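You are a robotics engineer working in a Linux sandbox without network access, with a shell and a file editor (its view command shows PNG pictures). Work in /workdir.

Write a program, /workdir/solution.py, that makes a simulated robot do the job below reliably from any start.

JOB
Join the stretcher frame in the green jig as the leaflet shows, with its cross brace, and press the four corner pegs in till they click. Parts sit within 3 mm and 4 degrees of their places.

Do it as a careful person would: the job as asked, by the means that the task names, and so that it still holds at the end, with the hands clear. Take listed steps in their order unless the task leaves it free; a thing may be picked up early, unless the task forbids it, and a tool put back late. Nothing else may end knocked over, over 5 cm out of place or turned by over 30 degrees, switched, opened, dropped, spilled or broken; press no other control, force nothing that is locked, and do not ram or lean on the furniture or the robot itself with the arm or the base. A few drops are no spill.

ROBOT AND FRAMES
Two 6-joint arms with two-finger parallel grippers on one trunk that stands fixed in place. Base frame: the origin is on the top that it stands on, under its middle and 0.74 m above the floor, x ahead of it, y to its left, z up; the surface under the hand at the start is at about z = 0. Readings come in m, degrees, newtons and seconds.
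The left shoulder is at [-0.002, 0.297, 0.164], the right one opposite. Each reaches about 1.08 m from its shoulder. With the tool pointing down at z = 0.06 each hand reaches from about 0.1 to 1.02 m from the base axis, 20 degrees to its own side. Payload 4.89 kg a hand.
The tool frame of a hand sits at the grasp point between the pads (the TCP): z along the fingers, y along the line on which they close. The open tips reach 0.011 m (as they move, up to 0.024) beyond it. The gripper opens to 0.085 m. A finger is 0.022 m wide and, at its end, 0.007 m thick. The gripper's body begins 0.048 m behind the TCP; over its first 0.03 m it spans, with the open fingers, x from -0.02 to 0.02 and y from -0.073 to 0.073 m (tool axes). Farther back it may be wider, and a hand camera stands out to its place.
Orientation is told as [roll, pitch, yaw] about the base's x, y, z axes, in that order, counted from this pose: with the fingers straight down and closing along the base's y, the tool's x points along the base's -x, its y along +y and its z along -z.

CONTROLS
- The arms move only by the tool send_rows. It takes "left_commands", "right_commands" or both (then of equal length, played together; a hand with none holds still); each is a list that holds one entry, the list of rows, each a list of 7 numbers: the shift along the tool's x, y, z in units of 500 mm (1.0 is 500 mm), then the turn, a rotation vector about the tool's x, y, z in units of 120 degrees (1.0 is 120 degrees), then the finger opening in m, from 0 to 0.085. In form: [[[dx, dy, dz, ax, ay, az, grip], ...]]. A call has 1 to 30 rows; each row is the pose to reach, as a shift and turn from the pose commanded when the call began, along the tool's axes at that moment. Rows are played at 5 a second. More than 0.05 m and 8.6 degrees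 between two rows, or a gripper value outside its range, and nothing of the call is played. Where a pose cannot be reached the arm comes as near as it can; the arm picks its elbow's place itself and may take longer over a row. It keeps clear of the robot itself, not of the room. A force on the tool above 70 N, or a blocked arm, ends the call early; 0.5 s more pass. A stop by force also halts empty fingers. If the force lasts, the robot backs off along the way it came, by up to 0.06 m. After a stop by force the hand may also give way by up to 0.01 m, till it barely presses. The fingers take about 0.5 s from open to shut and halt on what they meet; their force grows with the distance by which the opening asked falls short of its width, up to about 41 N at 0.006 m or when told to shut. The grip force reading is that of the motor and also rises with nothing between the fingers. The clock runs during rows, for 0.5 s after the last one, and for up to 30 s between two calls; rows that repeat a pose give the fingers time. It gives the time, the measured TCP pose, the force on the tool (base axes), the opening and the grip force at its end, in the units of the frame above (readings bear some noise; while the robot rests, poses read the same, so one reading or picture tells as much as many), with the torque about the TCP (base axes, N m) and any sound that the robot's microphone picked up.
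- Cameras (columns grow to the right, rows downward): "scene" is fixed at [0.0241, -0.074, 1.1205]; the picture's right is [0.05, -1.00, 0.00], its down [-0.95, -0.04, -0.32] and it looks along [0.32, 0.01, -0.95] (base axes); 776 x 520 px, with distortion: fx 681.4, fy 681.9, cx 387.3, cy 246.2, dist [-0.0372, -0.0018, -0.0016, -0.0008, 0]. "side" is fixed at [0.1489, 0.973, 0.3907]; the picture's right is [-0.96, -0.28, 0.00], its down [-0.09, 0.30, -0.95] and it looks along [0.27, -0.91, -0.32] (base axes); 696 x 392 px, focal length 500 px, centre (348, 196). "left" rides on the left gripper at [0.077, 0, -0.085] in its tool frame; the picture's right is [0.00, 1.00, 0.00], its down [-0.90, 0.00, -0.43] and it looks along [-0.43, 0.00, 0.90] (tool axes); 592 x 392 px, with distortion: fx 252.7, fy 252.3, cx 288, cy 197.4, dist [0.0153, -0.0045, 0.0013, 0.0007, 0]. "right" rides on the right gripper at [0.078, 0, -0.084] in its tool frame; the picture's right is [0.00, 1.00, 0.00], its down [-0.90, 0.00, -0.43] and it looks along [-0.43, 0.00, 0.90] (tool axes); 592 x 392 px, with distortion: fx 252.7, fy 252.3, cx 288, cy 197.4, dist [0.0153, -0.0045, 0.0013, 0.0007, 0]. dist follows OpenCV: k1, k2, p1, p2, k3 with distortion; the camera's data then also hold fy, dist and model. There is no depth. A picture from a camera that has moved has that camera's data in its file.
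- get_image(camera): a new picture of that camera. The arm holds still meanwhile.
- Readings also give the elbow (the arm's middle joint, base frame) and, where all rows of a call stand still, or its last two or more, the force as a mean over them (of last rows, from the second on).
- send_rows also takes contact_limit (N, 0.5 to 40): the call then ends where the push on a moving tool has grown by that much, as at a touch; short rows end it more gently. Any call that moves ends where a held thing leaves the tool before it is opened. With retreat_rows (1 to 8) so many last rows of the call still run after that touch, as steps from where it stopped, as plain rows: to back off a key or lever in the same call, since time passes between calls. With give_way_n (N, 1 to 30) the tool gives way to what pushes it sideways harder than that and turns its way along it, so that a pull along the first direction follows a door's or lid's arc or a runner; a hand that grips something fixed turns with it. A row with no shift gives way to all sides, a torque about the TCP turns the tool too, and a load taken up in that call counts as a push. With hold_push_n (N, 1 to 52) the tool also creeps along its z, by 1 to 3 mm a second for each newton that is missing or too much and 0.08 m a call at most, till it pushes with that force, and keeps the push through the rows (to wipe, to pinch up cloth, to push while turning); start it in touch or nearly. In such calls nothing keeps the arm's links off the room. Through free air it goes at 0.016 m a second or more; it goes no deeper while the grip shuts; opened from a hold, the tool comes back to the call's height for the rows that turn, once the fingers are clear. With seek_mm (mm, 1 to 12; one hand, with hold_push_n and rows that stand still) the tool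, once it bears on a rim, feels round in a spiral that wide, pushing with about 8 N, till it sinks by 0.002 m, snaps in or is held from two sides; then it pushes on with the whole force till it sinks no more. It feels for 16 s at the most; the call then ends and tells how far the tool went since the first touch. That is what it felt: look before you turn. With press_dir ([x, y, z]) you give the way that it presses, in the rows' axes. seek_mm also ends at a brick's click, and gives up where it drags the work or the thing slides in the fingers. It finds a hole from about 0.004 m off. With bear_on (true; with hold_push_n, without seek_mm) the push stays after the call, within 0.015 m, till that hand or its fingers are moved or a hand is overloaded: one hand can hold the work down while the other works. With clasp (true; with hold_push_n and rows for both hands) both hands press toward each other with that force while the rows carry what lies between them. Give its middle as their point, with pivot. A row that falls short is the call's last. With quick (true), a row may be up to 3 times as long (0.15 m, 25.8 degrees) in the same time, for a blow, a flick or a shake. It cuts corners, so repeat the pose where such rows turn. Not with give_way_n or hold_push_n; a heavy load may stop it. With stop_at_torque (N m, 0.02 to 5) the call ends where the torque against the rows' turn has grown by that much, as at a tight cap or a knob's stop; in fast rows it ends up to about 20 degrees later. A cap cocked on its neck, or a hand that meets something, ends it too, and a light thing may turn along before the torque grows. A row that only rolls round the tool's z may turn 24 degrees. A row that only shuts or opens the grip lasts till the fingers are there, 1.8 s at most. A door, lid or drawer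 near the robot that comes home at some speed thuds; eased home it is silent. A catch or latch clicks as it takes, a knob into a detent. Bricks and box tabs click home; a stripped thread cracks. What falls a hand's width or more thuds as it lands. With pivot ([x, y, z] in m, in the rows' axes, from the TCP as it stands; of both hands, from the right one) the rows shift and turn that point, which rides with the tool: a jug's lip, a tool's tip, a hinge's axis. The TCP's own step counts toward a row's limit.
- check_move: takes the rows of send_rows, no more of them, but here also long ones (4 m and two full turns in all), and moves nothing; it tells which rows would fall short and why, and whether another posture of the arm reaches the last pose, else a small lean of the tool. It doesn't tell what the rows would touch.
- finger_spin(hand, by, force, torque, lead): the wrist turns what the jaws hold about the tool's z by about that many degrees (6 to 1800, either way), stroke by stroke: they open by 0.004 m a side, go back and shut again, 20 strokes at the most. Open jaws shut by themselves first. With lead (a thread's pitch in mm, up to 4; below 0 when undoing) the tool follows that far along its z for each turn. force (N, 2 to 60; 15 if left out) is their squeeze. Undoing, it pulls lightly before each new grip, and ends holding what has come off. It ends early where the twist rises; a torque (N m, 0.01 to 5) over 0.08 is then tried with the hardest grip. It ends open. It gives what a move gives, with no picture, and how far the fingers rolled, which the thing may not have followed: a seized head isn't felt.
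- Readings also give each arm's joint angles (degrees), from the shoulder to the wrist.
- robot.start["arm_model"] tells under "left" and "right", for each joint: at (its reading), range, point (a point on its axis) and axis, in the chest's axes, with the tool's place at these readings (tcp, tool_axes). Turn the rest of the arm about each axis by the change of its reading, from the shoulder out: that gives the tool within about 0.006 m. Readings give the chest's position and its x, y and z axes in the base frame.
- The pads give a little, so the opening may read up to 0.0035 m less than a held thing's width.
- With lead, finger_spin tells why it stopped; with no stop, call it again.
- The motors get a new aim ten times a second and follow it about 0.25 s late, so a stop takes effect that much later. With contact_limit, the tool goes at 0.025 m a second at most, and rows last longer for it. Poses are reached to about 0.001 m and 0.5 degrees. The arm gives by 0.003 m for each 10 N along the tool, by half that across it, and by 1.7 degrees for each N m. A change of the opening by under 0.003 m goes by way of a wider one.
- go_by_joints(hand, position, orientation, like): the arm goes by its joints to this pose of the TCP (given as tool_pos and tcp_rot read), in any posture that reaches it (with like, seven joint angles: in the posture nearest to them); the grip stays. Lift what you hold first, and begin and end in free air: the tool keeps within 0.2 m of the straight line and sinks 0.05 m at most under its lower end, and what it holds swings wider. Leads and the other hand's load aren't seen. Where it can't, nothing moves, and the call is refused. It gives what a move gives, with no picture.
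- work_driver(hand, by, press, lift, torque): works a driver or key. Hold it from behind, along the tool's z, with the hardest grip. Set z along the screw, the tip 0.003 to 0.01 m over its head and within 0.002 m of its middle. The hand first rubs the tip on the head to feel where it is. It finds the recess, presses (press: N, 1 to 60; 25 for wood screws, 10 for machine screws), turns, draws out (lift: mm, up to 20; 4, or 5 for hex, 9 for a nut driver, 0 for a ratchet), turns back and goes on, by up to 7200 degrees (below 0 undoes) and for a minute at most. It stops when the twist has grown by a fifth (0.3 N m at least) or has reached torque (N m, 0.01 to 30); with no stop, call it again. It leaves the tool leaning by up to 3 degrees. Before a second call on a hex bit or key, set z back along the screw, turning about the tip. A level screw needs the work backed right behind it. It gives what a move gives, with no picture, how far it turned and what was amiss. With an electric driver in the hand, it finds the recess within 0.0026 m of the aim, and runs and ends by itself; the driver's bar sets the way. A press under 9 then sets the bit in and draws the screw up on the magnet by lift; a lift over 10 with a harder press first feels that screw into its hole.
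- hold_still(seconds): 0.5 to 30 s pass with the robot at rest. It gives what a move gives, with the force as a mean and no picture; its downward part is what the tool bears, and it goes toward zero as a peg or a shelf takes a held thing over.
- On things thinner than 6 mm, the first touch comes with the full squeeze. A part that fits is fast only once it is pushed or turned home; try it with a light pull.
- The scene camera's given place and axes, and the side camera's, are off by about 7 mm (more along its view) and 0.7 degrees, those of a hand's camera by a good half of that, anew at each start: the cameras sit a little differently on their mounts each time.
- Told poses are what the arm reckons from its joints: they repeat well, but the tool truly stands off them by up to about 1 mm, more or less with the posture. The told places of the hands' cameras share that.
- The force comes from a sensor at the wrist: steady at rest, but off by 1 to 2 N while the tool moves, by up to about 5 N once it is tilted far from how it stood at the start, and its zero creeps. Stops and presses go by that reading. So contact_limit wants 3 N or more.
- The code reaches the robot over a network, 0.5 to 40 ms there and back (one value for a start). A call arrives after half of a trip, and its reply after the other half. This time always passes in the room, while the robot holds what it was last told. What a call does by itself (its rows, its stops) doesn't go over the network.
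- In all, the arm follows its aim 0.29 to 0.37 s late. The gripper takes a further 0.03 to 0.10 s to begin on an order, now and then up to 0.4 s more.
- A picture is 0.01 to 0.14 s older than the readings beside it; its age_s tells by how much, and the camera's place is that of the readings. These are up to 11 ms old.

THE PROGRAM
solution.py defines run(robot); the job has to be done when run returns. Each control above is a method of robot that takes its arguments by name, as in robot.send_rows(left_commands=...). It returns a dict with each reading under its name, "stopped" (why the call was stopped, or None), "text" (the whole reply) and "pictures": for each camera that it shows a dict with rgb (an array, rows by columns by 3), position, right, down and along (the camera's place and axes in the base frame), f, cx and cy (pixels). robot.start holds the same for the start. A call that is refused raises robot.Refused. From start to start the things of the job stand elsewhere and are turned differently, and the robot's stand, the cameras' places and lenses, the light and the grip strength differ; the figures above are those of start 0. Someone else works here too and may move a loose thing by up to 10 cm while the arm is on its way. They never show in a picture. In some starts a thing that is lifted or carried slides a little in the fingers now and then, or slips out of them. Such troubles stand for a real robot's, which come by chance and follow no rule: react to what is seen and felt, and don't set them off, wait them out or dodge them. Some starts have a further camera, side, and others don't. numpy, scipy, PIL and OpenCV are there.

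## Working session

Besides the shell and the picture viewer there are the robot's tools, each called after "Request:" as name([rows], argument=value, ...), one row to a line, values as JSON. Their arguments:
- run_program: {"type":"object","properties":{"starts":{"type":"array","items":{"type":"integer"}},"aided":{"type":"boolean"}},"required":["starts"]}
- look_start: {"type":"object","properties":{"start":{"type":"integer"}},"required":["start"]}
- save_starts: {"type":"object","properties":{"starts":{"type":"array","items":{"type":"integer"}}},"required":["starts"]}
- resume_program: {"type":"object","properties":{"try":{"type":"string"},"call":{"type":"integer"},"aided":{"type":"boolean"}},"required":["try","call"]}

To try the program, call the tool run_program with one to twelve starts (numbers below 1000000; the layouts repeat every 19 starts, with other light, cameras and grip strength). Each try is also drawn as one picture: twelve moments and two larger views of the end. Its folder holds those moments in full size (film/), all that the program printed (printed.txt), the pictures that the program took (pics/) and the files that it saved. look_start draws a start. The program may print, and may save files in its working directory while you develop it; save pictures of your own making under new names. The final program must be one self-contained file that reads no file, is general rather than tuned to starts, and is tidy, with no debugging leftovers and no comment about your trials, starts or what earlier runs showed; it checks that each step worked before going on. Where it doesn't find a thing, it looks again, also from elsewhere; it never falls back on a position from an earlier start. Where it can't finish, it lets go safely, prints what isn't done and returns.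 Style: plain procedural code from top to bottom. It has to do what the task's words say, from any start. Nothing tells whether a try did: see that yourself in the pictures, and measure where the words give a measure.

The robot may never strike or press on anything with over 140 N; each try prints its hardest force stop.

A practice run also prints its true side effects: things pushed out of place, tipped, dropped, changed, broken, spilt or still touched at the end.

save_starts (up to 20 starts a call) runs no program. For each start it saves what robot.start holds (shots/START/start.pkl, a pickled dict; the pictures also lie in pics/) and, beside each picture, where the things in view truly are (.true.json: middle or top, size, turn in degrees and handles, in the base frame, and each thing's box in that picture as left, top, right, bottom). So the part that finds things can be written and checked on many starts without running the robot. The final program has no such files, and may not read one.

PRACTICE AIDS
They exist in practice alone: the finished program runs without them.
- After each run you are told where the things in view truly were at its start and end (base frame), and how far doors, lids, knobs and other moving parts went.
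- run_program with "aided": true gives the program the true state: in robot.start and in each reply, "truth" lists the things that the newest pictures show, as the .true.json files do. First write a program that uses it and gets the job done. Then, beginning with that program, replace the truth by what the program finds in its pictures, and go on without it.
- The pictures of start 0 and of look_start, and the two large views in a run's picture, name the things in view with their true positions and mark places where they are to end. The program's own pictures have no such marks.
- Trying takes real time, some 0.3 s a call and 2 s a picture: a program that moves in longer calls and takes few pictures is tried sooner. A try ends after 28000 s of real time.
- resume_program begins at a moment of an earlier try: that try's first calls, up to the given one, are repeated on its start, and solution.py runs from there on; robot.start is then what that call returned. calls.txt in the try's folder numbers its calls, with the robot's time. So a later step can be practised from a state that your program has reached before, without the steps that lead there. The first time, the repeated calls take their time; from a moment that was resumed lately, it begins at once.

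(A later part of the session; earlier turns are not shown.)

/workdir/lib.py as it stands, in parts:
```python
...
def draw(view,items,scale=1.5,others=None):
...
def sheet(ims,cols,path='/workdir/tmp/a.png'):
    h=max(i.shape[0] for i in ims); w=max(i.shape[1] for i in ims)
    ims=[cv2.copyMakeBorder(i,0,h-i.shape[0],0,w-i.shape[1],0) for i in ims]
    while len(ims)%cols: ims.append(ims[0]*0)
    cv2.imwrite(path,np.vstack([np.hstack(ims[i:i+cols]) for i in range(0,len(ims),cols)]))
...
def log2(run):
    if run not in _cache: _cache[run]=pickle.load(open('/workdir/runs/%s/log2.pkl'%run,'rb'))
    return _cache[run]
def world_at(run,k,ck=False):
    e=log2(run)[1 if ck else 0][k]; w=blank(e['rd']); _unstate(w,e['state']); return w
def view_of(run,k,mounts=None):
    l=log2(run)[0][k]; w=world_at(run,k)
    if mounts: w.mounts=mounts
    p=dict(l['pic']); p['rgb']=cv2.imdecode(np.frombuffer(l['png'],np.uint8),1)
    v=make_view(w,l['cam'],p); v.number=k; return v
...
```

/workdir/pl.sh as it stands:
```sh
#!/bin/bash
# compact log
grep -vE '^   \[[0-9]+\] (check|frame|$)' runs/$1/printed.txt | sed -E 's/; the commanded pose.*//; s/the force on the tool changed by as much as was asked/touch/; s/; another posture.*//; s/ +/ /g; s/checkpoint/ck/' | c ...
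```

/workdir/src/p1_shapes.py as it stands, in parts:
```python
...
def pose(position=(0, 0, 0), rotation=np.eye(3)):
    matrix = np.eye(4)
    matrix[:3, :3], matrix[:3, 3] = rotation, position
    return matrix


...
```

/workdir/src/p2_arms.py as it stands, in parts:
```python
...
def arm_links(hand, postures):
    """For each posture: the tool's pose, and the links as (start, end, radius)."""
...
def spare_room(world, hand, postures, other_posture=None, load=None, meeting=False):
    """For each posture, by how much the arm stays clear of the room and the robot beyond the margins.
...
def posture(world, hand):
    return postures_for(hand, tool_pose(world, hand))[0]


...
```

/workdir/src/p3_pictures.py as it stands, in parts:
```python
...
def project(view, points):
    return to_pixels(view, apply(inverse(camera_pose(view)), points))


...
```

```bash
cd /workdir && cat src/p7_handling.py src/p8_frame.py dbg_common.py
```

```text
# ---------------------------------------------------------------- picking up, passing on, putting down
# The pose of a held part is relative to the tool.

TOUCH = 5.0
PADS = shift(z=0.017)
SLIDES = np.array([shift(x / 1000, 0, z / 1000) @ PADS @ turn("y", angle) @ inverse(PADS)
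                   for x, z, angle in product(range(-30, 31, 3), range(-6, 13, 3), range(-30, 31, 3))])
BAR_IN_HAND = np.array([0.004, 0.0003, 0.003, 0.003, 0.05, 0.003])
PEG_IN_HAND = np.array([0.001, 0.0003, 0.0006, 0.003, 0.012, 0.003])


def is_gripping(world, hand, width):
    return -0.004 < finger_gap(world, hand) - width < 0.003


def grip(world, hand, part, width):
    """Shuts the fingers on the part, or opens them again if it is not between them."""
    opening = world.opening[hand]
    set_opening(world, hand, 0)
    if not is_gripping(world, hand, width):
        dbg("grip gap", finger_gap(world, hand), width)
        set_opening(world, hand, opening)
        raise Setback("the fingers did not get the %s" % part.shape.name)
    world.held[hand] = Record(shape=part.shape, pose=inverse(tool_pose(world, hand)) @ part.pose, width=width,
                              tries=part.tries, failures=0)


def let_go(world, hand, opening):
    """Opens the fingers, and returns the part with the pose in which it was left."""
    held, world.held[hand] = world.held[hand], None
    part = thing(held.shape, tool_pose(world, hand) @ held.pose)
    part.tries = held.tries
    set_opening(world, hand, opening)
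    return part


def grasp_of(held):
    return Record(pose=inverse(held.pose), width=held.width, cost=0.0)


def squared(place):
    """A held part's pose, centred between the pads and flat against them."""
    axis = place[:3, np.abs(place[1, :3]).argmax()]
    rotation = Rotation.align_vectors([(0, 1, 0)], [axis * np.sign(axis[1])])[0].as_matrix()
    return pose(place[:3, 3] * (1, 0, 1), rotation @ place[:3, :3])


def measure_held(world, hand):
    """Finds how the part sits between the fingers, where it may have slid. Returns the picture."""
    held, view = world.held[hand], take_view(world, hand)
    slid = SLIDES @ squared(held.pose)
    guesses = [squared(held.pose), *slid[np.argsort(-rough_scores([view], held.shape, view.pose @ slid))[:3]]]
    fits = []
    for guess, head_start in zip(guesses, (0.25 if held.shape is PEG else 0.08, 0, 0, 0)):
        part, pads = thing(held.shape, view.pose @ guess), Record(pose=view.pose @ PADS)
        adjust([view], [part], [], [([pads, part], PEG_IN_HAND if held.shape is PEG else BAR_IN_HAND)], (6, 4, 3, 2, 2))
        share, count = agreement([view], part, [])
        fits.append((share * count / (count + 4) + head_start, inverse(view.pose) @ part.pose))
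    share, place = max(fits, key=lambda fit: fit[0])
    dbg("held", view.number, np.round([f[0] for f in fits], 2), count, tw(place @ inverse(held.pose), PADS))
    if share < 0.5:
        raise Setback("the %s cannot be made out between the fingers" % held.shape.name)
    held.pose = place
    return view


def move_freely(world, hand, goal):
    """A slow straight move on which nothing should be touched."""
    if move_straight(world, hand, goal, step=0.02, contact_limit=TOUCH):
        raise Setback("the %s hand was stopped: %s" % (hand, world.readings["stopped"]))


def rise(world, hand):
    """Draws the tool up to where it can travel."""
    if move_straight(world, hand, over(tool_pose(world, hand)), step=0.015):
        raise Setback("the %s hand was stopped: %s" % (hand, world.readings["stopped"]))


def rise_both(world):
    for hand in HANDS:
        if tool_pose(world, hand)[2, 3] < TRAVEL_HEIGHT + 0.035:
            rise(world, hand)


def drag_clear(world, part):
    """Presses on a part that cannot be gripped where it lies, and draws it to where it has more room."""
    things, points, middle = known_things(world, part), apply(part.pose, part.shape.surface), part.pose[:3, 3]
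    top = points[length(points[:, :2] - middle[:2]) < 0.014, 2].max()
    ways = np.array([radial(angle) * distance for angle in range(0, 360, 15) for distance in (0.02, 0.035, 0.05)])
    blocked = np.min([distance_to_things(points + 0.003 * UP + share * ways[:, None], things) for share in (0.3, 0.6, 1)], axis=(0, 2)) < 0
    spine = apply(part.pose, np.outer(np.linspace(*part.shape.bounds[:, 0] * 0.6, 5), (1, 0, 0))) - 0.003 * UP
    round_it = np.concatenate([spine + radial(angle) * radius for angle in range(0, 360, 30) for radius in (0.02, 0.028, 0.036)])
    room = (distance_to_things(round_it + ways[:, None], things) > 0.001).mean(axis=1)
    worth = room - 0.3 * length(middle + ways - world.jig.pose[:3, 3]) - 0.6 * length(ways) - 9 * blocked
    way = ways[np.argmax(worth + np.random.default_rng(part.tries).normal(0, 0.003 * part.tries, len(ways)))]
    spot = np.append(middle[:2], top) + (0.005 * part.pose[:3, 2] * (1, 1, 0) - 0.005 * unit(way) if part.shape is PEG else 0)
    hand, tool = plan_press(world, spot, things)
    dbg("drag", part.shape.name, middle, way, hand)
    world.opening[hand] = 0.0
    travel(world, hand, over(tool), [tool, shift(*way) @ tool])
    if move_straight(world, hand, shift(z=-0.011) @ tool, step=0.02, contact_limit=TOUCH):
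        touching = tool_pose(world, hand)
        play(world, hand, [touching] * 4 + poses_between(touching, shift(*way) @ touching, 0.005), hold_push_n=5)
        dbg("dragged", tw(inverse(touching) @ tool_pose(world, hand)), world.readings[hand + "_ft_force"])
        part.pose = shift(*way) @ part.pose
    rise(world, hand)


def pick_up(world, part, places):
    pick = plan_pick(world, part, places)
    if pick is None:
        return drag_clear(world, part)
    hand, grasp, part.pose = pick.hand, pick.grasp.pose, pick.pose
    dbg("pick", part.shape.name, part.pose[:3, 3], part.pose[2, :3].round(2), "fit %.2f" % part.fit, hand, "cost %.1f" % pick.cost, pick.opening)
    world.opening[hand] = pick.opening
    travel(world, hand, over(part.pose @ grasp), [part.pose @ grasp])
    before = part.pose  # dbg(
    share, count = refit([take_view(world, hand)], part, known_things(world, part), lying_spread(part) * 0.1, (4, 3, 2))
    dbg("hover %.2f" % share, count, tw(inverse(before) @ part.pose))
    if share < 0.45 and count > 12:
        raise Setback("the %s is no longer where it was" % part.shape.name)
    move_exactly(world, hand, over(part.pose @ grasp))
    move_freely(world, hand, part.pose @ grasp)
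    grip(world, hand, part, pick.grasp.width)
    world.loose = [other for other in world.loose if other is not part]
    rise(world, hand)


def hand_over(world, giver, meeting):
    """The other hand takes the part with a grasp in which it can be joined."""
    taker, held, back = OTHER[giver], world.held[giver], shift(z=-MEETING_GAP)
    giving = meeting.pose @ inverse(held.pose)
    dbg("meet", meeting.pose[:3, 3], postures_for(giver, giving).round(), postures_for(taker, meeting.pose @ meeting.taken).round())
    travel(world, giver, giving @ back, [giving])
    world.opening[taker] = meeting.width + 0.014
    go_to_posture(world, taker, postures_for(taker, meeting.pose @ meeting.taken @ back)[0])
    try:
        move_freely(world, giver, giving)
        measure_held(world, giver)
        part = thing(held.shape, tool_pose(world, giver) @ held.pose)
        part.tries, fingers = held.tries, gripper_thing(tool_pose(world, giver), held.width)
        for gap in (0.03, 0.0):
            before = part.pose  # dbg(
            share, count = refit([take_view(world, taker)], part, [fingers], ANY_WAY * 0.12, (6, 4, 3, 2))
            dbg("taker sees %.2f" % share, count, tw(inverse(before) @ part.pose))
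            if share < 0.35 and count > 20:
                raise Setback("the other hand does not see the %s" % part.shape.name)
            move_freely(world, taker, part.pose @ meeting.taken @ shift(z=-gap))
        grip(world, taker, part, meeting.width)
        dbg("forces", world.readings["left_ft_force"], world.readings["right_ft_force"])
        let_go(world, giver, held.width + 0.012)
    finally:
        for hand in sorted(HANDS, key=lambda hand: world.held[hand] is not None):
            move_straight(world, hand, tool_pose(world, hand) @ back, step=0.015)
    go_to_posture(world, giver, RESTING)


def free_places(world, shape, stance):
    """Poses in which the shape would rest, turned like the stance, with room round it."""
    corners = apply(stance, shape.surface)
    footprint = surface_points([box(*(np.abs(corners[:, :2]).max(axis=0) + 0.012), 0)], 0.016)
    spots = np.array([world.board.pose @ shift(x, y, z) @ turn("z", angle) for x, y, z, angle in
                      product(np.arange(-0.1, 0.21, 0.05), np.arange(-0.5, 0.56, 0.05), (0, -BOARD_HEIGHT), range(0, 360, 45))])
    points = apply(spots, footprint)
    free = (on_the_table(world, points) & (np.abs(distance_to_things(points, known_things(world))) < 0.002)
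            & (distance_to_things(points + 0.012 * UP, known_things(world)) > 0.011)).all(axis=1)
    spots = spots[free][np.argsort(length(spots[free][:, :3, 3] - world.jig.pose[:3, 3]), kind="stable")[:60]]
    return spots @ shift(z=-corners[:, 2].min()) @ stance


def put_down(world, hand):
    """Lays the held part on a free spot, the right way up if the grasp allows."""
    held = world.held[hand]
    as_held = pose(rotation=(DOWN @ held.pose)[:3, :3])
    for stance in [turn("x", roll) for roll in (0, 90, 180, 270)] + [as_held]:
        places = free_places(world, held.shape, stance)[::3 if held.shape is PEG else 1]
        access = len(places) and best_access(world, hand, held.shape, grasp_of(held), places, known_things(world))
        if access:
            tool = access.pose @ access.grasp.pose
            dbg("put down at", access.pose[:3, 3], access.pose[2, :3])
            travel(world, hand, over(tool), [tool])
            move_straight(world, hand, shift(z=-0.003) @ tool, step=0.02, contact_limit=3)
            world.loose.append(let_go(world, hand, access.opening))
            return rise(world, hand)
    raise Setback("there is no place to put the %s down" % held.shape.name)


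def recover(world):
    """After a setback: notes what has left the fingers and brings the hands up."""
    world.readings = world.robot.hold_still(seconds=1.0)
    for hand in HANDS:
        if world.held[hand] and not is_gripping(world, hand, world.held[hand].width):
            part = let_go(world, hand, world.held[hand].width + 0.012)
            world.lost.append(part)
            print("The %s has left the fingers." % part.shape.name)
    rise_both(world)


# ---------------------------------------------------------------- joining the frame

MOST_STEPS, HOVER, PEG_STANDING = 120, 0.022, 0.007
SEATS = {LONG_BAR.name: [shift(0, y * (CORNER_Y + 0.0001), BAR_HEIGHT / 2) for y in (-1, 1)],
         BRACE.name: [shift(0, 0, BAR_HEIGHT / 2) @ turn("z", 90)],
         SHORT_BAR.name: [shift(x * CORNER_X, 0, BAR_HEIGHT / 2) @ turn("z", 90) for x in (-1, 1)],
         PEG.name: [shift(x * CORNER_X, y * CORNER_Y, BAR_HEIGHT) for x, y in product((-1, 1), repeat=2)]}
JOINTS = {LONG_BAR.name: (-CORNER_X - 0.0002, 0, CORNER_X + 0.0002), SHORT_BAR.name: (-CORNER_Y, CORNER_Y)}
FRAME_FROM_CLOSE = np.array([0.004, 0.004, 0.0006, 0.003, 0.003, 0.02])
IN_ITS_SEAT = np.array([0.0006, 0.0006, FIXED, FIXED, FIXED, 0.005])
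BAR_NUDGES = ((0, 0), (0.7, 0), (-0.7, 0), (0, 0.7), (0, -0.7), (1, 1), (-1, -1), (1, -1), (-1, 1))
PEG_NUDGES = ((0, 0), (1.2, 0), (-1.2, 0), (0, 1), (0, -1), (2.4, 0), (-2.4, 0))


def free_seats(world, shape):
    """The seats for that shape, relative to the jig, in which no part sits yet."""
    return [seat for seat in SEATS[shape.name] if not any(part.seat is seat for part in world.joined)]


def next_shape(world):
    return next((shape for shape, _ in PART_COUNTS if free_seats(world, shape)), None)


def is_seated(world, part, seat, may_stand=0.0):
    """Whether the part is in the seat, or at most by may_stand above it."""
    error = to_twist(nearest_turn(inverse(world.jig.pose @ seat) @ part.pose, np.eye(4)))
    error[2] -= np.clip(error[2], 0, may_stand)
    if part.shape is PEG:
        return length(error[:3]) < 0.0025 and part.pose[2, 2] > 0.985
    return length(error[:3]) < 0.0025 and np.degrees(length(error[3:])) < 2.5


def landing(frame, shape, seat):
    """The seat's pose, moved to suit the bars that are there. The frame is the jig and the joined parts."""
    if shape is LONG_BAR:
        return frame[0].pose @ seat
    back = inverse(frame[0].pose @ seat)
    joints = np.array([apply(back @ bar.pose, (x, 0, 0)) for bar in frame for x in JOINTS.get(bar.shape.name, ())])
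    ends = [joints[length(joints[:, :2] - (x, 0)) < 0.01].mean(axis=0)
            for x in ((0,) if shape is PEG else (-CORNER_Y, CORNER_Y))]
    skew = np.degrees((ends[-1][1] - ends[0][1]) / (2 * CORNER_Y))
    return frame[0].pose @ seat @ shift(*np.mean(ends, axis=0)[:2]) @ turn("z", skew)


def follow_the_jig(world, views):
    """Brings the pose of the jig, with all that is in it, up to date."""
    frame = [world.jig, *world.joined]
    adjust(views, frame, frame + world.loose, [(frame, ON_ITS_FACE * 0.3)], (6, 4, 3, 2))
    if agreement(views, world.jig, frame + world.loose)[0] < 0.4:
        views = [*views, take_view(world, "scene")]
        moved = nearest_turn(find_jig(views).pose, world.jig.pose) @ inverse(world.jig.pose)
        for item in frame:
            item.pose = moved @ item.pose
        adjust(views, frame, frame, [(frame, ON_ITS_FACE)], (14, 9, 6, 4, 3, 2))


def aim(world, hand, seat, spin):
    """Hovers over the seat till part and frame line up in one picture. Returns the tool's pose for the seat."""
    held = world.held[hand]
    for _ in range(4):
        view = measure_held(world, hand)
        frame = [thing(item.shape, item.pose) for item in (world.jig, *world.joined)]
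        others = [*frame, *world.loose, thing(held.shape, view.pose @ held.pose)]
        adjust([view], frame, others, [(frame, FRAME_FROM_CLOSE)], (6, 4, 3, 2))
        dbg("frame", tw(inverse(world.jig.pose) @ frame[0].pose), np.round([agreement([view], item, others) for item in frame], 2).tolist())
        matches = np.array([agreement([view], item, others) for item in frame])
        if matches[:, 0] @ matches[:, 1] < 0.4 * matches[:, 1].sum() or apart(frame[0].pose, world.jig.pose)[0] > 0.003:
            follow_the_jig(world, [view])
            raise Setback("the jig is not where it was")
        if held.shape is PEG:
            adjust([view], frame[1:], others, [([bar], IN_ITS_SEAT) for bar in frame if bar.shape is SHORT_BAR], (3, 2))
        tool = landing(frame, held.shape, seat) @ spin @ inverse(held.pose)
        distance, angle = apart(view.pose, shift(z=HOVER) @ tool)
        dbg("correction", tw(inverse(view.pose) @ shift(z=HOVER) @ tool))
        if distance > 0.003 or angle > 1.5:
            costs, _ = access_costs(world, hand, held.shape, grasp_of(held), tool[None], known_things(world))
            if np.isinf(costs[0]):
                raise Setback("the %s has slid in the fingers" % held.shape.name)
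        move_exactly(world, hand, shift(z=HOVER) @ tool)
        if distance < 0.003 and angle < 1.5:
            return tool
    raise Setback("the %s does not line up" % held.shape.name)


def lower(world, hand, tool, force):
    """Lowers the tool to the pose, or till it meets that force. Returns how far above the pose it ends."""
    move_straight(world, hand, shift(z=-0.002) @ tool, step=0.003, contact_limit=force)
    dbg("lowered", ((tool_pose(world, hand) - tool)[:3, 3] * 1000).round(1), world.readings[hand + "_ft_force"], world.readings[hand + "_moment"], str(world.readings["stopped"])[:18], world.readings.get("heard"))
    if world.held[hand] and not is_gripping(world, hand, world.held[hand].width):
        raise Setback("the %s has slipped" % world.held[hand].shape.name)
    return tool_pose(world, hand)[2, 3] - tool[2, 3]


def set_in(world, hand, seat, spin):
    """Lowers the held part into its seat, trying a little to each side where it meets a rim."""
    is_peg = world.held[hand].shape is PEG
    for ahead, aside in PEG_NUDGES if is_peg else BAR_NUDGES:
        tool = aim(world, hand, seat, spin)
        tool = pose((ahead * np.cross(UP, tool[:3, 1]) + aside * tool[:3, 1]) / 1000) @ tool
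        move_exactly(world, hand, shift(z=HOVER - 0.003) @ tool)
        if lower(world, hand, tool, 8 if is_peg else TOUCH) < (0.0105 if is_peg else 0.002):
            return tool
        move_straight(world, hand, shift(z=HOVER) @ tool, step=0.01)
    raise Setback("the %s does not go into its seat" % world.held[hand].shape.name)


def press_peg(world, peg):
    """Presses on the peg's head with closed fingers till it clicks or is felt to be home."""
    hand, tool = plan_press(world, apply(peg.pose, (0, 0, HEAD_HEIGHT)), known_things(world, peg))
    world.opening[hand] = 0.0
    travel(world, hand, over(tool), [tool])
    move_exactly(world, hand, shift(z=0.016) @ tool)
    for force in (14, 19, 26):
        world.heard = ""
        height = lower(world, hand, shift(z=-0.008) @ tool, force) - 0.008
        peg.clicked = peg.clicked or "snap" in world.heard
        if peg.clicked or (height < 0.0005 and force > 14):
            break
        move_straight(world, hand, shift(z=height + 0.006) @ tool)
    rise(world, hand)
    return peg.clicked or height < 0.0005


def add_to_frame(world, part, seat):
    """Notes that the part sits in that seat, presses it home if it is a peg, and checks the frame."""
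    place = landing([world.jig, *world.joined], part.shape, seat)
    part.pose, part.seat, part.clicked = nearest_turn(place, part.pose), seat, "snap" in world.heard
    world.loose = [other for other in world.loose if other is not part]
    world.joined.append(part)
    rise_both(world)
    if part.shape is PEG:
        press_peg(world, part)
    check_frame(world)


def join_held(world, hand, seat, access):
    spin = pose(rotation=(inverse(world.jig.pose @ seat) @ access.pose)[:3, :3])
    tool, world.heard = world.jig.pose @ seat @ spin @ access.grasp.pose, ""
    dbg("place", hand, seat[:3, 3], "cost %.1f" % access.cost, access.opening, postures_for(hand, tool).round())
    travel(world, hand, over(tool), [tool])
    move_freely(world, hand, shift(z=HOVER) @ tool)
    set_in(world, hand, seat, spin)
    add_to_frame(world, let_go(world, hand, access.opening), seat)


def check_frame(world):
    """Measures the joined parts from two sides. One that is not in its seat counts as loose again."""
    views = []
    for _ in range(2):
        views.append(look_at(world, patch(world.jig.pose, 0.125, 0.1), 0.19, views))
    follow_the_jig(world, views)
    frame = [world.jig, *world.joined]
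    adjust(views, frame, frame + world.loose, [([view], POSE_SPREAD * 2) for view in views], (3, 2))
    for part in world.joined[::-1]:
        trial, others = thing(part.shape, part.pose), known_things(world, part)
        share, count = refit(views, trial, others, ANY_WAY * 0.2, (6, 4, 3, 2))
        seat = world.jig.pose @ part.seat  # dbg(
        dbg("check", views[0].number, part.shape.name, "%.2f" % share, count, tw(inverse(seat) @ nearest_turn(trial.pose, seat)))
        if share < 0.45 or not is_seated(world, trial, part.seat):
            world.joined, part.pose = [other for other in world.joined if other is not part], trial.pose
            world.loose.append(part)
            print("A %s is not in its seat." % part.shape.name)
        elif part.shape is not PEG:
            refit(views, part, others, IN_ITS_SEAT * (3, 3, 1, 1, 1, 3), (3, 2))


def lies_in_the_jig(world, part):
    points = apply(inverse(world.jig.pose) @ part.pose, part.shape.surface)
    return box_distance(points, box(0.13, 0.105, (0, 0.1))[None]).min() < 0


def fetch_part(world, shape, seats, places):
    """Picks up a part of that shape, or first one that lies in the jig in the way."""
    wanted = [part for part in world.loose if part.shape is shape or lies_in_the_jig(world, part)]
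    if not wanted:
        return search_everywhere(world, shape)
    part = look_closely(world, min(wanted, key=lambda part: part.tries - 100 * lies_in_the_jig(world, part)
                                   + length(part.pose[:3, 3] - world.jig.pose[:3, 3])))
    if part is None:
        return None
    for seat in seats:
        if part.shape is shape and is_seated(world, part, seat, 0.011 * (shape is PEG)) and part.tries < 4:
            world.heard = ""
            return add_to_frame(world, part, seat)
    return pick_up(world, part, places if part.shape is shape else [])


def take_next_step(world, shape):
    """Fetches a part of that shape, or brings the one that is held nearer to being joined."""
    seats = free_seats(world, shape)
    places = [world.jig.pose @ seat @ shift(z=PEG_STANDING * (shape is PEG)) for seat in seats]
    hand = next((hand for hand in HANDS if world.held[hand]), None)
    if hand is None and world.lost:
        return search_for_lost(world)
    if hand is None:
        return fetch_part(world, shape, seats, places)
    held = world.held[hand]
    held.failures += 1
    if held.shape is not shape or held.failures > 3:
        return put_down(world, hand)
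    measure_held(world, hand)
    access = best_access(world, hand, shape, grasp_of(held), places, known_things(world))
    if access:
        return join_held(world, hand, seats[access.place], access)
    takings = accesses(world, OTHER[hand], shape, places, known_things(world))
    meeting = plan_meeting(world, hand, shape, grasp_of(held), takings)
    return hand_over(world, hand, meeting) if meeting else put_down(world, hand)


def withdraw(world):
    """Lays down what is still held, and takes both hands away from the work."""
    for hand in HANDS * 2:
        try:
            rise_both(world)
            if world.held[hand]:
                put_down(world, hand)
            if apart(tool_pose(world, hand), arm_links(hand, RESTING)[0][0])[0] > 0.02:
                go_to_posture(world, hand, RESTING)
        except (Setback, world.robot.Refused) as trouble:
            print("While withdrawing: %s." % trouble)


def run(robot):
    world = Record(robot=robot, readings=robot.start, opening=dict.fromkeys(HANDS, WIDE_OPEN),
                   held=dict.fromkeys(HANDS), heard="", mounts={}, joined=[], loose=[], lost=[], surveyed=False)
    restore(world)  # dbg(
    troubled = False
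    for _ in range(MOST_STEPS):
        checkpoint(world)  # dbg(
        try:
            if troubled:
                recover(world)
            troubled = False
            if not world.surveyed:
                survey(world, learn_the_room(world), 0.3)
                world.surveyed = True
            elif next_shape(world):
                take_next_step(world, next_shape(world))
            else:
                break
        except (Setback, robot.Refused, ValueError) as trouble:
            print("Setback: %s." % trouble)
            dbg(_tb.format_exc() if not isinstance(trouble, Setback) else "")
            troubled = True
    withdraw(world)
    for shape, count in PART_COUNTS:
        if free_seats(world, shape):
            print("Not done: %d of %d %ss not joined." % (len(free_seats(world, shape)), count, shape.name))
    if not next_shape(world):
        print("The frame is joined, and its four pegs are pressed home.")

# ======== development only
import pickle as _pk, time as _tm, base64 as _b64, traceback as _tb
np.set_printoptions(precision=4,suppress=True,linewidth=200)
_LOG=[]; _CK=[]; _W=[None]; _T0=_tm.process_time()
_SH={s.name:s for s in (LONG_BAR,SHORT_BAR,BRACE,PEG,JIG,BOARD,LEAFLET)}
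def dbg(*a): print('   [%.0f]'%(_W[0].readings['t'] if _W[0] else 0),*a)
def tw(m,at=np.eye(4)):
    t=to_twist(inverse(at)@m@at); return 'mm %s deg %s'%((t[:3]*1000).round(1),np.degrees(t[3:]).round(1))
def _dump(x):
    if x is None: return None
    d=dict(vars(x)); d['shape']=x.shape.name
    if 'seat' in d: d['seat']=[k for k,s in enumerate(SEATS[x.shape.name]) if s is x.seat][0]
    return d
def _undump(d):
    if d is None: return None
    x=Record(**d); x.shape=_SH[d['shape']]
    if 'seat' in d: x.seat=SEATS[d['shape']][d['seat']]
    return x
def _state(w):
    d={k:v for k,v in vars(w).items() if k not in('robot','readings','held','mounts','joined','loose','jig','board','leaflet')}
    d['lost']=[_dump(x) for x in w.lost]
    d.update(held={h:_dump(x) for h,x in w.held.items()},mounts={k:m.pose for k,m in w.mounts.items()},joined=[_dump(x) for x in w.joined],loose=[_dump(x) for x in w.loose])
    d.update({k:_dump(getattr(w,k,None)) for k in('jig','board','leaflet')})
    return _pk.loads(_pk.dumps(d))
def _unstate(w,d):
    vars(w).update(_pk.loads(_pk.dumps(d)))
    w.held={h:_undump(x) for h,x in d['held'].items()}; w.mounts={k:Record(pose=p) for k,p in d['mounts'].items()}
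    w.joined=[_undump(x) for x in d['joined']]; w.loose=[_undump(x) for x in d['loose']]; w.lost=[_undump(x) for x in d.get('lost',[])]
    for k in('jig','board','leaflet'): setattr(w,k,_undump(d[k]))
def _rd(w): return {k:x for k,x in w.readings.items() if k not in('pictures','arm_model','text')}
def restore(world):
    _W[0]=world
    if _RESUME: world.surveyed=True; _unstate(world,_pk.loads(_b64.b64decode(_RESUME)))
    return bool(_RESUME)
def checkpoint(world):
    _CK.append(dict(t=world.readings['t'],state=_state(world),rd=_rd(world)))
    if len(_CK)>_MAXSTALL and len(_CK[-_MAXSTALL]['state']['joined'])>=len(world.joined): raise RuntimeError('stalled')
    print('== checkpoint',len(_CK)-1,'t',world.readings['t'],'cpu %.0f'%(_tm.process_time()-_T0),'pics',len(_LOG),'joined',len(world.joined),'loose',len(world.loose),{h:x.shape.name for h,x in world.held.items() if x})
_make_view=make_view
def make_view(world,camera,picture):
    v=_make_view(world,camera,picture); v.number=len(_LOG)
    _LOG.append(dict(cam=camera,pic={k:x for k,x in picture.items() if k!='rgb'},png=cv2.imencode('.png',np.asarray(picture['rgb']))[1].tobytes(),rd=_rd(world),state=_state(world)))
    return v
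_play=play
def play(world,hand,tools,**options):
    a=tool_pose(world,hand)
    try: r=_play(world,hand,tools,**options)
    except Setback:
        print('PLAY-SHORT',world.readings['text'][:700].replace('\n',' | ')); raise
    d=apart(tool_pose(world,hand),tools[-1])
    if (r and not options) or (not r and (d[0]>0.007 or d[1]>1)):
        print('PLAY',hand,len(tools),'short by',np.round(d,4),'joints',world.readings[hand+'_joint angles'],'other',posture(world,OTHER[hand]).round(),'\n  ',world.readings['stopped'])
    if world.readings.get('heard') and 'snap' not in str(world.readings.get('heard')): dbg('HEARD',world.readings['heard'])
    return r
_agrees=robot_agrees
def robot_agrees(world,hand,tools):
    r=_agrees(world,hand,tools)
    if not r:
        some=[tools[k] for k in np.unique(np.linspace(0,len(tools)-1,28).round().astype(int))]
        dbg('ROBOT DISAGREES',hand,postures_for(hand,np.array(some))[::9].round().tolist(),posture(world,OTHER[hand]).round(),world.robot.check_move(**as_rows(world,hand,tool_pose(world,hand),some))['text'].split('(',1)[-1][:200])
        _DIS.append(1)
        if len(_DIS)>_MAXDIS: raise RuntimeError('too many')
    return r
_run=run
_TIMES={}
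class _Timed:
    def __init__(s,r): s.r=r; s.start=r.start; s.Refused=r.Refused
    def __getattr__(s,n):
        def f(**k):
            t=_tm.time()
            try: return getattr(s.r,n)(**k)
            finally: e=_TIMES.setdefault(n,[0,0]); e[0]+=1; e[1]+=round(_tm.time()-t,2)
        return f
def run(robot):
    t0=_tm.time()
    try: _run(_Timed(robot))
    finally:
        print('real %.0f'%(_tm.time()-t0),{k:(a,round(b)) for k,(a,b) in _TIMES.items()},_tm.strftime('%H:%M:%S',_tm.gmtime(t0)))
        _pk.dump((_LOG,_CK),open('log2.pkl','wb')); print('cpu',_tm.process_time()-_T0,'pics',len(_LOG))
_RESUME=None; _DIS=[]; _MAXDIS=30; _MAXSTALL=14
```

```bash
cd /workdir && cat lib.py; ./pl.sh 013_start2 | tail -30; ls runs/013_start2 runs/013_start2/film; nproc
```

```text
import glob as _g
exec(''.join(open(f).read() for f in sorted(_g.glob('/workdir/src/p*.py'))))
np.set_printoptions(precision=4,suppress=True,linewidth=200)
def blank(readings):
    return Record(robot=None,readings=readings,opening={h:0.085 for h in HANDS},held={h:None for h in HANDS},heard='',mounts={},joined=[],loose=[],lost=[],room_margin=0.015)
def draw(view,items,scale=1.5,others=None):
    im=np.clip(view.rgb[:,:,::-1]*(0.6+0.4*view.free[...,None]),0,255).astype(np.uint8)
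    im=cv2.resize(im,None,fx=scale,fy=scale,interpolation=cv2.INTER_CUBIC)
    for it in items:
        m=match_edges(view,it,items if others is None else others,2)
        if not m: continue
        px=project(view,apply(it.pose,m.points)); ok=m.trust*np.exp(-(m.offsets/1.3)**4)>0.5
        for p,o in zip(px,ok): cv2.circle(im,tuple(((p+0.5)*scale-0.5).round().astype(int).tolist()),1,(255,255,0) if o else (0,0,255),-1)
    return im
def sheet(ims,cols,path='/workdir/tmp/a.png'):
    h=max(i.shape[0] for i in ims); w=max(i.shape[1] for i in ims)
    ims=[cv2.copyMakeBorder(i,0,h-i.shape[0],0,w-i.shape[1],0) for i in ims]
    while len(ims)%cols: ims.append(ims[0]*0)
    cv2.imwrite(path,np.vstack([np.hstack(ims[i:i+cols]) for i in range(0,len(ims),cols)]))
import pickle,time,truth as TR
def load(path):
    L,mounts,poses,rw,fw=pickle.load(open(path+'/log.pkl','rb'))[:5]
    w=blank(None); w.mounts={k:Record(pose=p) for k,p in mounts.items()}
    w.jig=thing(JIG,poses['jig']); w.board=thing(BOARD,poses['board']); w.leaflet=thing(LEAFLET,poses['leaflet']); w.right_wall=rw; w.far_wall=fw
    V=[]
    for k,l in enumerate(L):
        w.readings=l['rd']; p=dict(l['pic']); p['rgb']=cv2.imdecode(np.frombuffer(l['png'],np.uint8),1)
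        V.append(make_view(w,l['cam'],p)); V[-1].number=k
    return w,V
NAMES={'long bar':'long stretcher bar','short bar':'short stretcher bar','cross brace':'cross brace','peg':'corner peg'}
def compare(parts,s):
    T=[t for t in TR.truth(s%19) if t['name'] in NAMES.values()]
    for p in parts:
        c=apply(p.pose,p.shape.bounds.mean(0)); t=min(T,key=lambda t:length(c-t['centre'])+(t['name']!=NAMES[p.shape.name])*0.01); t['hit']=1
        e=(c-t['centre'])*1000; tilt=np.degrees(np.arccos(np.clip(p.pose[2,2],-1,1)))
        bad=length(e)>3 or abs(tilt-t['tilt'])>8 or t['name']!=NAMES[p.shape.name]
        print('  ','BAD' if bad else '   ',p.shape.name,c.round(3),'err',e.round(1),'tilt',round(tilt),t['tilt'],'fit',round(getattr(p,'fit',0),2))
    for t in T:
        if 'hit' not in t: print('   MISSED',t['name'],t['centre'],t['tilt'])
def true_world(s):
    st=TR.start(s); w=blank(st); w.lost=[]; T=TR.truth(s); g=lambda n:[t for t in T if t['name']==n]
    for c,p in st['pictures'].items(): make_view(w,c,p)
    b=np.array((g('stretcher work board') or [dict(centre=[.359,.098,0])])[0]['centre']); l=(g('stretcher leaflet') or [dict(centre=[.634,.133])])[0]['centre']; j=g('stretcher jig')[0]
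    w.board=thing(BOARD,shift(b[0],b[1],.014)); w.jig=thing(JIG,shift(*j['centre'][:2],.034)@turn('z',j['yaw']))
    w.leaflet=thing(LEAFLET,shift(l[0]-.0965,l[1],.005)@turn('y',30)); w.right_wall=b[1]-.645; w.far_wall=b[0]+.375
    for t in T:
        for sh,_ in PART_COUNTS:
            if NAMES[sh.name]!=t['name']: continue
            P=shift(*t['centre'])@turn('z',t['yaw']); opts=[P@turn(a,k*t['tilt']) for a in ('x','y') for k in (1,-1)]
            if sh is PEG: opts=[o@shift(z=.0025) for o in opts]
            if t['tilt']==90: opts=opts[:2]
            def bad(o): return abs(distance_to_things(apply(o,sh.surface),[w.board,w.jig]).min())
            p=thing(sh,min(opts,key=bad)); lay_flat(w,p); p.true=t; w.loose.append(p)
    return w

_SH={s.name:s for s in (LONG_BAR,SHORT_BAR,BRACE,PEG,JIG,BOARD,LEAFLET)}
_pk=pickle
_d=open('/workdir/dbg_common.py').read()
exec(_d[_d.index('def tw('):_d.index('def _rd(')])
_cache={}
def log2(run):
    if run not in _cache: _cache[run]=pickle.load(open('/workdir/runs/%s/log2.pkl'%run,'rb'))
    return _cache[run]
def world_at(run,k,ck=False):
    e=log2(run)[1 if ck else 0][k]; w=blank(e['rd']); _unstate(w,e['state']); return w
def view_of(run,k,mounts=None):
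    l=log2(run)[0][k]; w=world_at(run,k)
    if mounts: w.mounts=mounts
    p=dict(l['pic']); p['rgb']=cv2.imdecode(np.frombuffer(l['png'],np.uint8),1)
    v=make_view(w,l['cam'],p); v.number=k; return v
def things_at(run,k):
    w=world_at(run,k)
    return [x for x in [w.board,w.jig]+w.joined+w.loose if x]+[thing(h.shape,tool_pose(w,n)@h.pose) for n,h in w.held.items() if h]
def show(run,ks,cols=2,scale=1.3,marks=True):
    ims=[]
    for k in ks:
        im=draw(view_of(run,k),things_at(run,k) if marks else [],scale); cv2.putText(im,str(k),(5,20),0,0.7,(255,255,255),2); ims.append(im)
    sheet(ims,cols)
def dbg(*a): print('   ',*a)
== ck 0 t 0.0 cpu 0 pics 0 joined 0 loose 0 {}
PLAY right 9 short by [ 0.2313 23.4835] joints [25.9, -39.3, 0.0, 126.4, 99.2, 107.4, 43.0] other [-75. -6. 103. 62. 73. 166.] 
 stopped in row 4 (right hand): the arm was blocked (forearm on something outside)
Setback: the right arm was stopped: stopped in row 4 (right hand): the arm was blocked (forearm on something outside)
== ck 1 t 77.4 cpu 5 pics 17 joined 0 loose 0 {}
real 87 {'check_move': (14, 6), 'send_rows': (22, 57), 'get_image': (13, 17), 'hold_still': (1, 1)} 20:25:42
cpu 4.995811024 pics 17
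Traceback (most recent call last):
 File "solution.py", line 1927, in run
 try: _run(_Timed(robot))
 ~~~~^^^^^^^^^^^^^^^
 File "solution.py", line 1835, in run
 survey(world, learn_the_room(world), 0.3)
 ~~~~~~~~~~~~~~^^^^^^^
 File "solution.py", line 882, in learn_the_room
 world.jig, world.room_margin = find_jig([first["scene"]]), 0.035
 ~~~~~^^^^^^^^^
KeyError: 'scene'
runs/013_start2:
calls.txt
film
film.png
log2.pkl
pics
printed.txt
solution.py

runs/013_start2/film:
00_0s.png
01_8s.png
02_14s.png
03_21s.png
04_29s.png
05_36s.png
06_48s.png
07_58s.png
08_66s.png
09_73s.png
10_79s.png
11_79s.png
2
```

View /workdir/runs/013_start2/film.png

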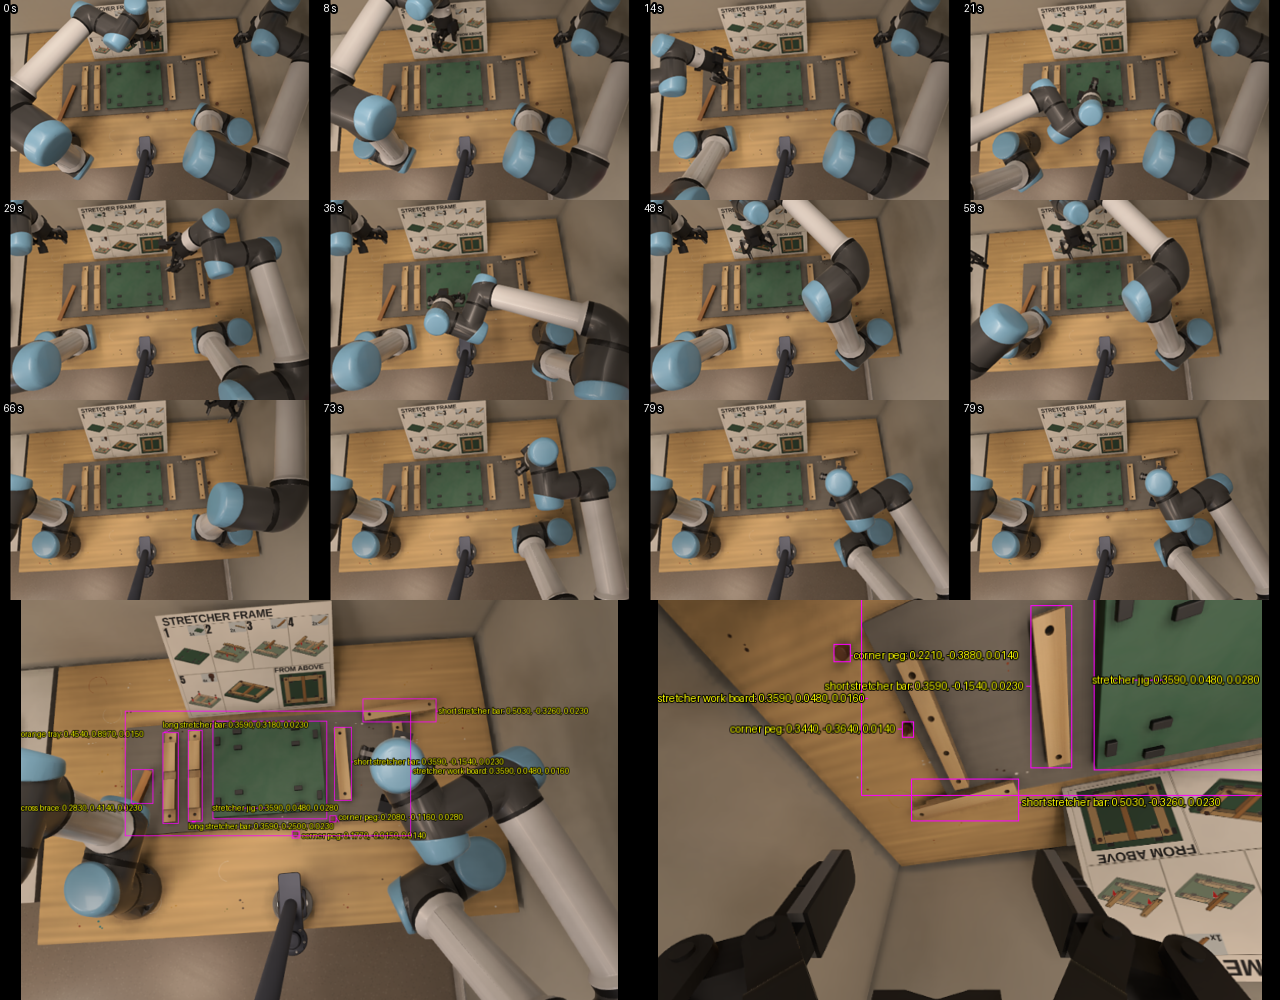

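```bash
cd /workdir && cat > tmp/q.py <<'E'
from lib import *
w=world_at('013_start2',1,True)
print(w.right_wall,w.far_wall,w.board.pose[:3,3],w.room_margin, w.readings['right_elbow'])
q=np.array([25.9,-39.3,126.4,99.2,107.4,43])
print(posture(w,'right'))
t,l=arm_links('right',q)
for a,b,r in l: print(a[0].round(3),b[0].round(3),r)
print(spare_room(w,'right',q))
for k in range(9,17):
    ww=world_at('013_start2',k); print(k,log2('013_start2')[0][k]['cam'],posture(ww,'right').round(),ww.right_wall)
E
PYTHONPATH=. python tmp/q.py; tail -12 runs/013_start2/calls.txt | cut -c1-250
```

```text
39 61.7 s check_move
40 66.0 s send_rows
41 67.3 s send_rows
42 68.5 s send_rows
43 68.6 s get_image
44 68.9 s check_move
45 73.2 s send_rows
46 75.8 s send_rows
47 75.9 s get_image
48 76.2 s check_move
49 77.4 s send_rows
50 79.0 s hold_stillTraceback (most recent call last):
  File "/workdir/tmp/q.py", line 1, in <module>
    from lib import *
  File "/workdir/lib.py", line 2, in <module>
    exec(''.join(open(f).read() for f in sorted(_g.glob('/workdir/src/p*.py'))))
    ~~~~^^^^^^^^^^^^^^^^^^^^^^^^^^^^^^^^^^^^^^^^^^^^^^^^^^^^^^^^^^^^^^^^^^^^^^^^
  File "<string>", line 10, in <module>
ModuleNotFoundError: No module named 'cv2'
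```

```bash
cd /workdir && cat > tmp/q.py <<'E'
from lib import *
ims=[cv2.imread('runs/013_start2/film/%s'%f) for f in ('06_48s.png','08_66s.png','10_79s.png')]
ims.append(draw(view_of('013_start2',12),[],1))
sheet(ims,2)
for k in range(0,17):
    print(k,log2('013_start2')[0][k]['cam'])
E
python tmp/q.py; ls runs/013_start2/pics; cat shots/2/pics/*side*.json | head -30
```

```text
0 scene
1 right
2 left
3 side
4 left
5 left
6 left
7 left
8 right
9 right
10 right
11 right
12 scene
13 left
14 left
15 right
16 right
000_left.json
000_left.png
000_right.json
000_right.png
000_scene.json
000_scene.png
000_side.json
000_side.png
003_left.json
003_left.png
008_left.json
008_left.png
012_left.json
012_left.png
017_left.json
017_left.png
020_right.json
020_right.png
028_right.json
028_right.png
033_right.json
033_right.png
036_right.json
036_right.png
037_scene.json
037_scene.png
040_left.json
040_left.png
045_left.json
045_left.png
051_right.json
051_right.png
056_right.json
056_right.png
{"position": [0.0656, 0.8686, 0.5735], "right": [-0.9757, -0.2192, 0.0], "down": [-0.1103, 0.4911, -0.8641], "along": [0.1894, -0.8431, -0.5033], "f": 452.0, "cx": 348.0, "cy": 196.0, "age_s": 0.032}{"time_s": 0.0, "things": [{"name": "stretcher jig", "centre": [0.359, 0.048, 0.028], "size": [0.3, 0.25, 0.028], "yaw": -90.0, "tilt": 0, "foot_top_z": [0.014, 0.042], "box": [217, 175, 365, 265]}, {"name": "long stretcher bar", "centre": [0.359, 0.25, 0.023], "size": [0.254, 0.032, 0.018], "yaw": 0.0, "tilt": 0, "foot_top_z": [0.014, 0.032], "box": [200, 256, 334, 290]}, {"name": "short stretcher bar", "centre": [0.359, -0.154, 0.023], "size": [0.203, 0.032, 0.018], "yaw": 0.0, "tilt": 0, "foot_top_z": [0.014, 0.032], "box": [284, 165, 361, 183]}, {"name": "long stretcher bar", "centre": [0.359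, 0.318, 0.023], "size": [0.254, 0.032, 0.018], "yaw": 0.0, "tilt": 0, "foot_top_z": [0.014, 0.032], "box": [182, 278, 325, 317]}, {"name": "short stretcher bar", "centre": [0.503, -0.326, 0.023], "size": [0.203, 0.032, 0.018], "yaw": -84.0, "tilt": 0, "foot_top_z": [0.014, 0.032], "box": [278, 129, 303, 159]}, {"name": "cross brace", "centre": [0.283, 0.414, 0.023], "size": [0.203, 0.022, 0.018], "yaw": 157.0, "tilt": 0, "foot_top_z": [0.014, 0.032], "box": [223, 310, 331, 382]}, {"name": "corner peg", "centre": [0.177, -0.015, 0.014], "size": [0.016, 0.016, 0.027], "yaw": -9.0, "tilt": 0, "foot_top_z": [0.0, 0.027], "box": [379, 207, 387, 219]}, {"name": "corner peg", "centre": [0.208, -0.116, 0.028], "size": [0.016, 0.016, 0.027], "yaw": 153.0, "tilt": 0, "foot_top_z": [0.014, 0.041], "box": [374, 180, 380, 191]}, {"name": "corner peg", "centre": [0.221, -0.388, 0.014], "size": [0.016, 0.016, 0.027], "yaw": 173.0, "tilt": 0, "foot_top_z": [0.0, 0.027], "box": [384, 143, 389, 152]}, {"name": "corner peg", "centre": [0.344, -0.364, 0.014], "size": [0.016, 0.016, 0.027], "yaw": -36.0, "tilt": 180, "foot_top_z": [0.0, 0.027]}, {"name": "stretcher leaflet", "centre": [0.632, 0.062, 0.133], "size": [0.42, 0.193, 0.265], "yaw": -89.0, "tilt": 0, "foot_top_z": [0.0, 0.265], "box": [69, 76, 258, 274]}, {"name": "stretcher work board", "centre": [0.359, 0.048, 0.016], "size": [0.8, 0.31, 0.032], "yaw": -90.0, "tilt": 0, "foot_top_z": [0.0, 0.032], "box": [129, 143, 391, 381]}]}
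```

View /workdir/tmp/a.png

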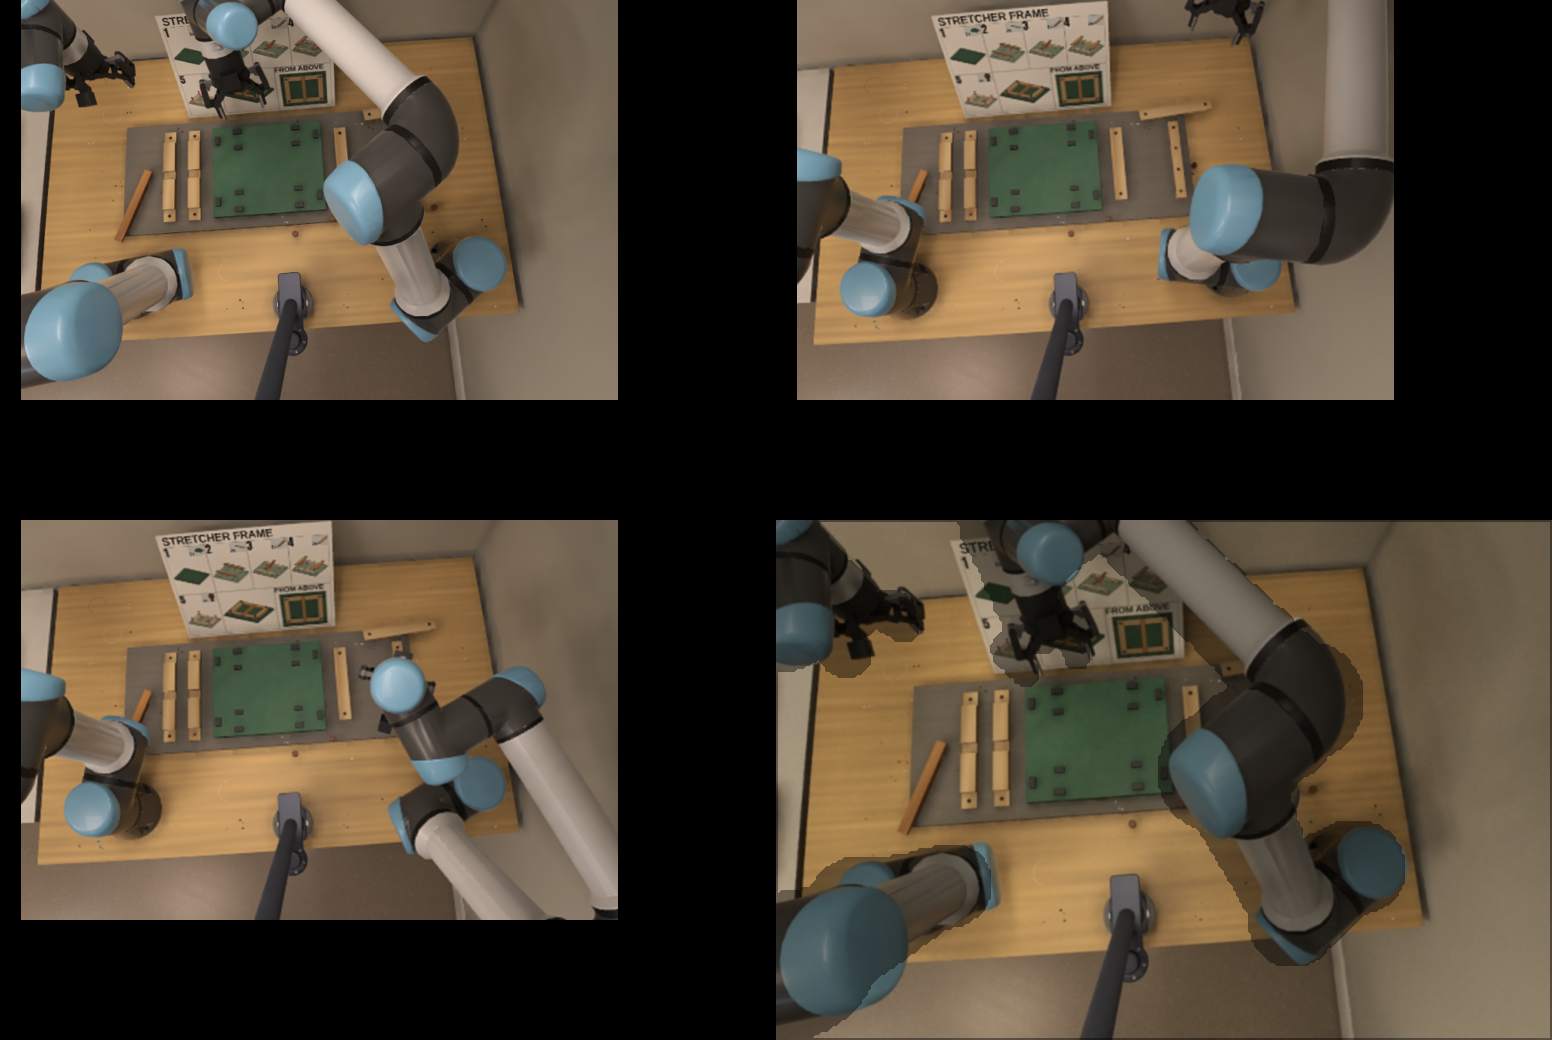

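View /workdir/runs/013_start2/pics/000_side.png

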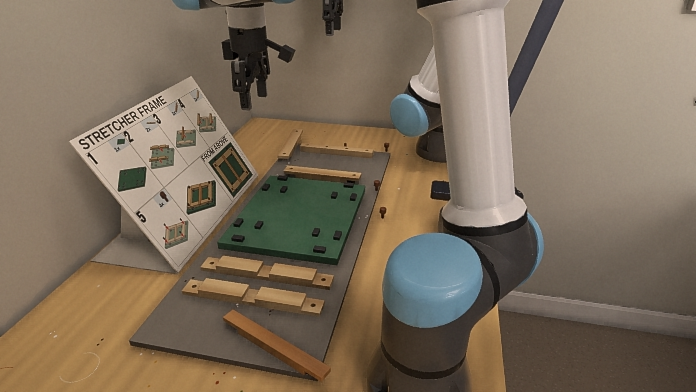

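```bash
cd /workdir && cat > tmp/q.py <<'E'
from lib import *
w=world_at('013_start2',16)
ims=[]
for k in (12,16):
    v=view_of('013_start2',k,w.mounts)
    sc=2
    im=draw(v,[],sc)
    def line(a,b,c):
        p=project(v,np.linspace(a,b,60)); 
        for q in p: cv2.circle(im,tuple(((q+0.5)*sc-0.5).round().astype(int).tolist()),1,c,-1)
    for y,c in((-0.56,(0,0,255)),(-0.58,(0,255,0)),(-0.60,(255,0,0))):
        line((-0.1,y,0),(0.8,y,0),c); line((-0.6,y,-0.74),(0.0,y,-0.74),c); line((0.745,y,0),(0.745,y,0.6),c)
    ims.append(im[:,800:] if k==12 else im)
sheet(ims,2)
E
python tmp/q.py
```

```text
(no output)
```

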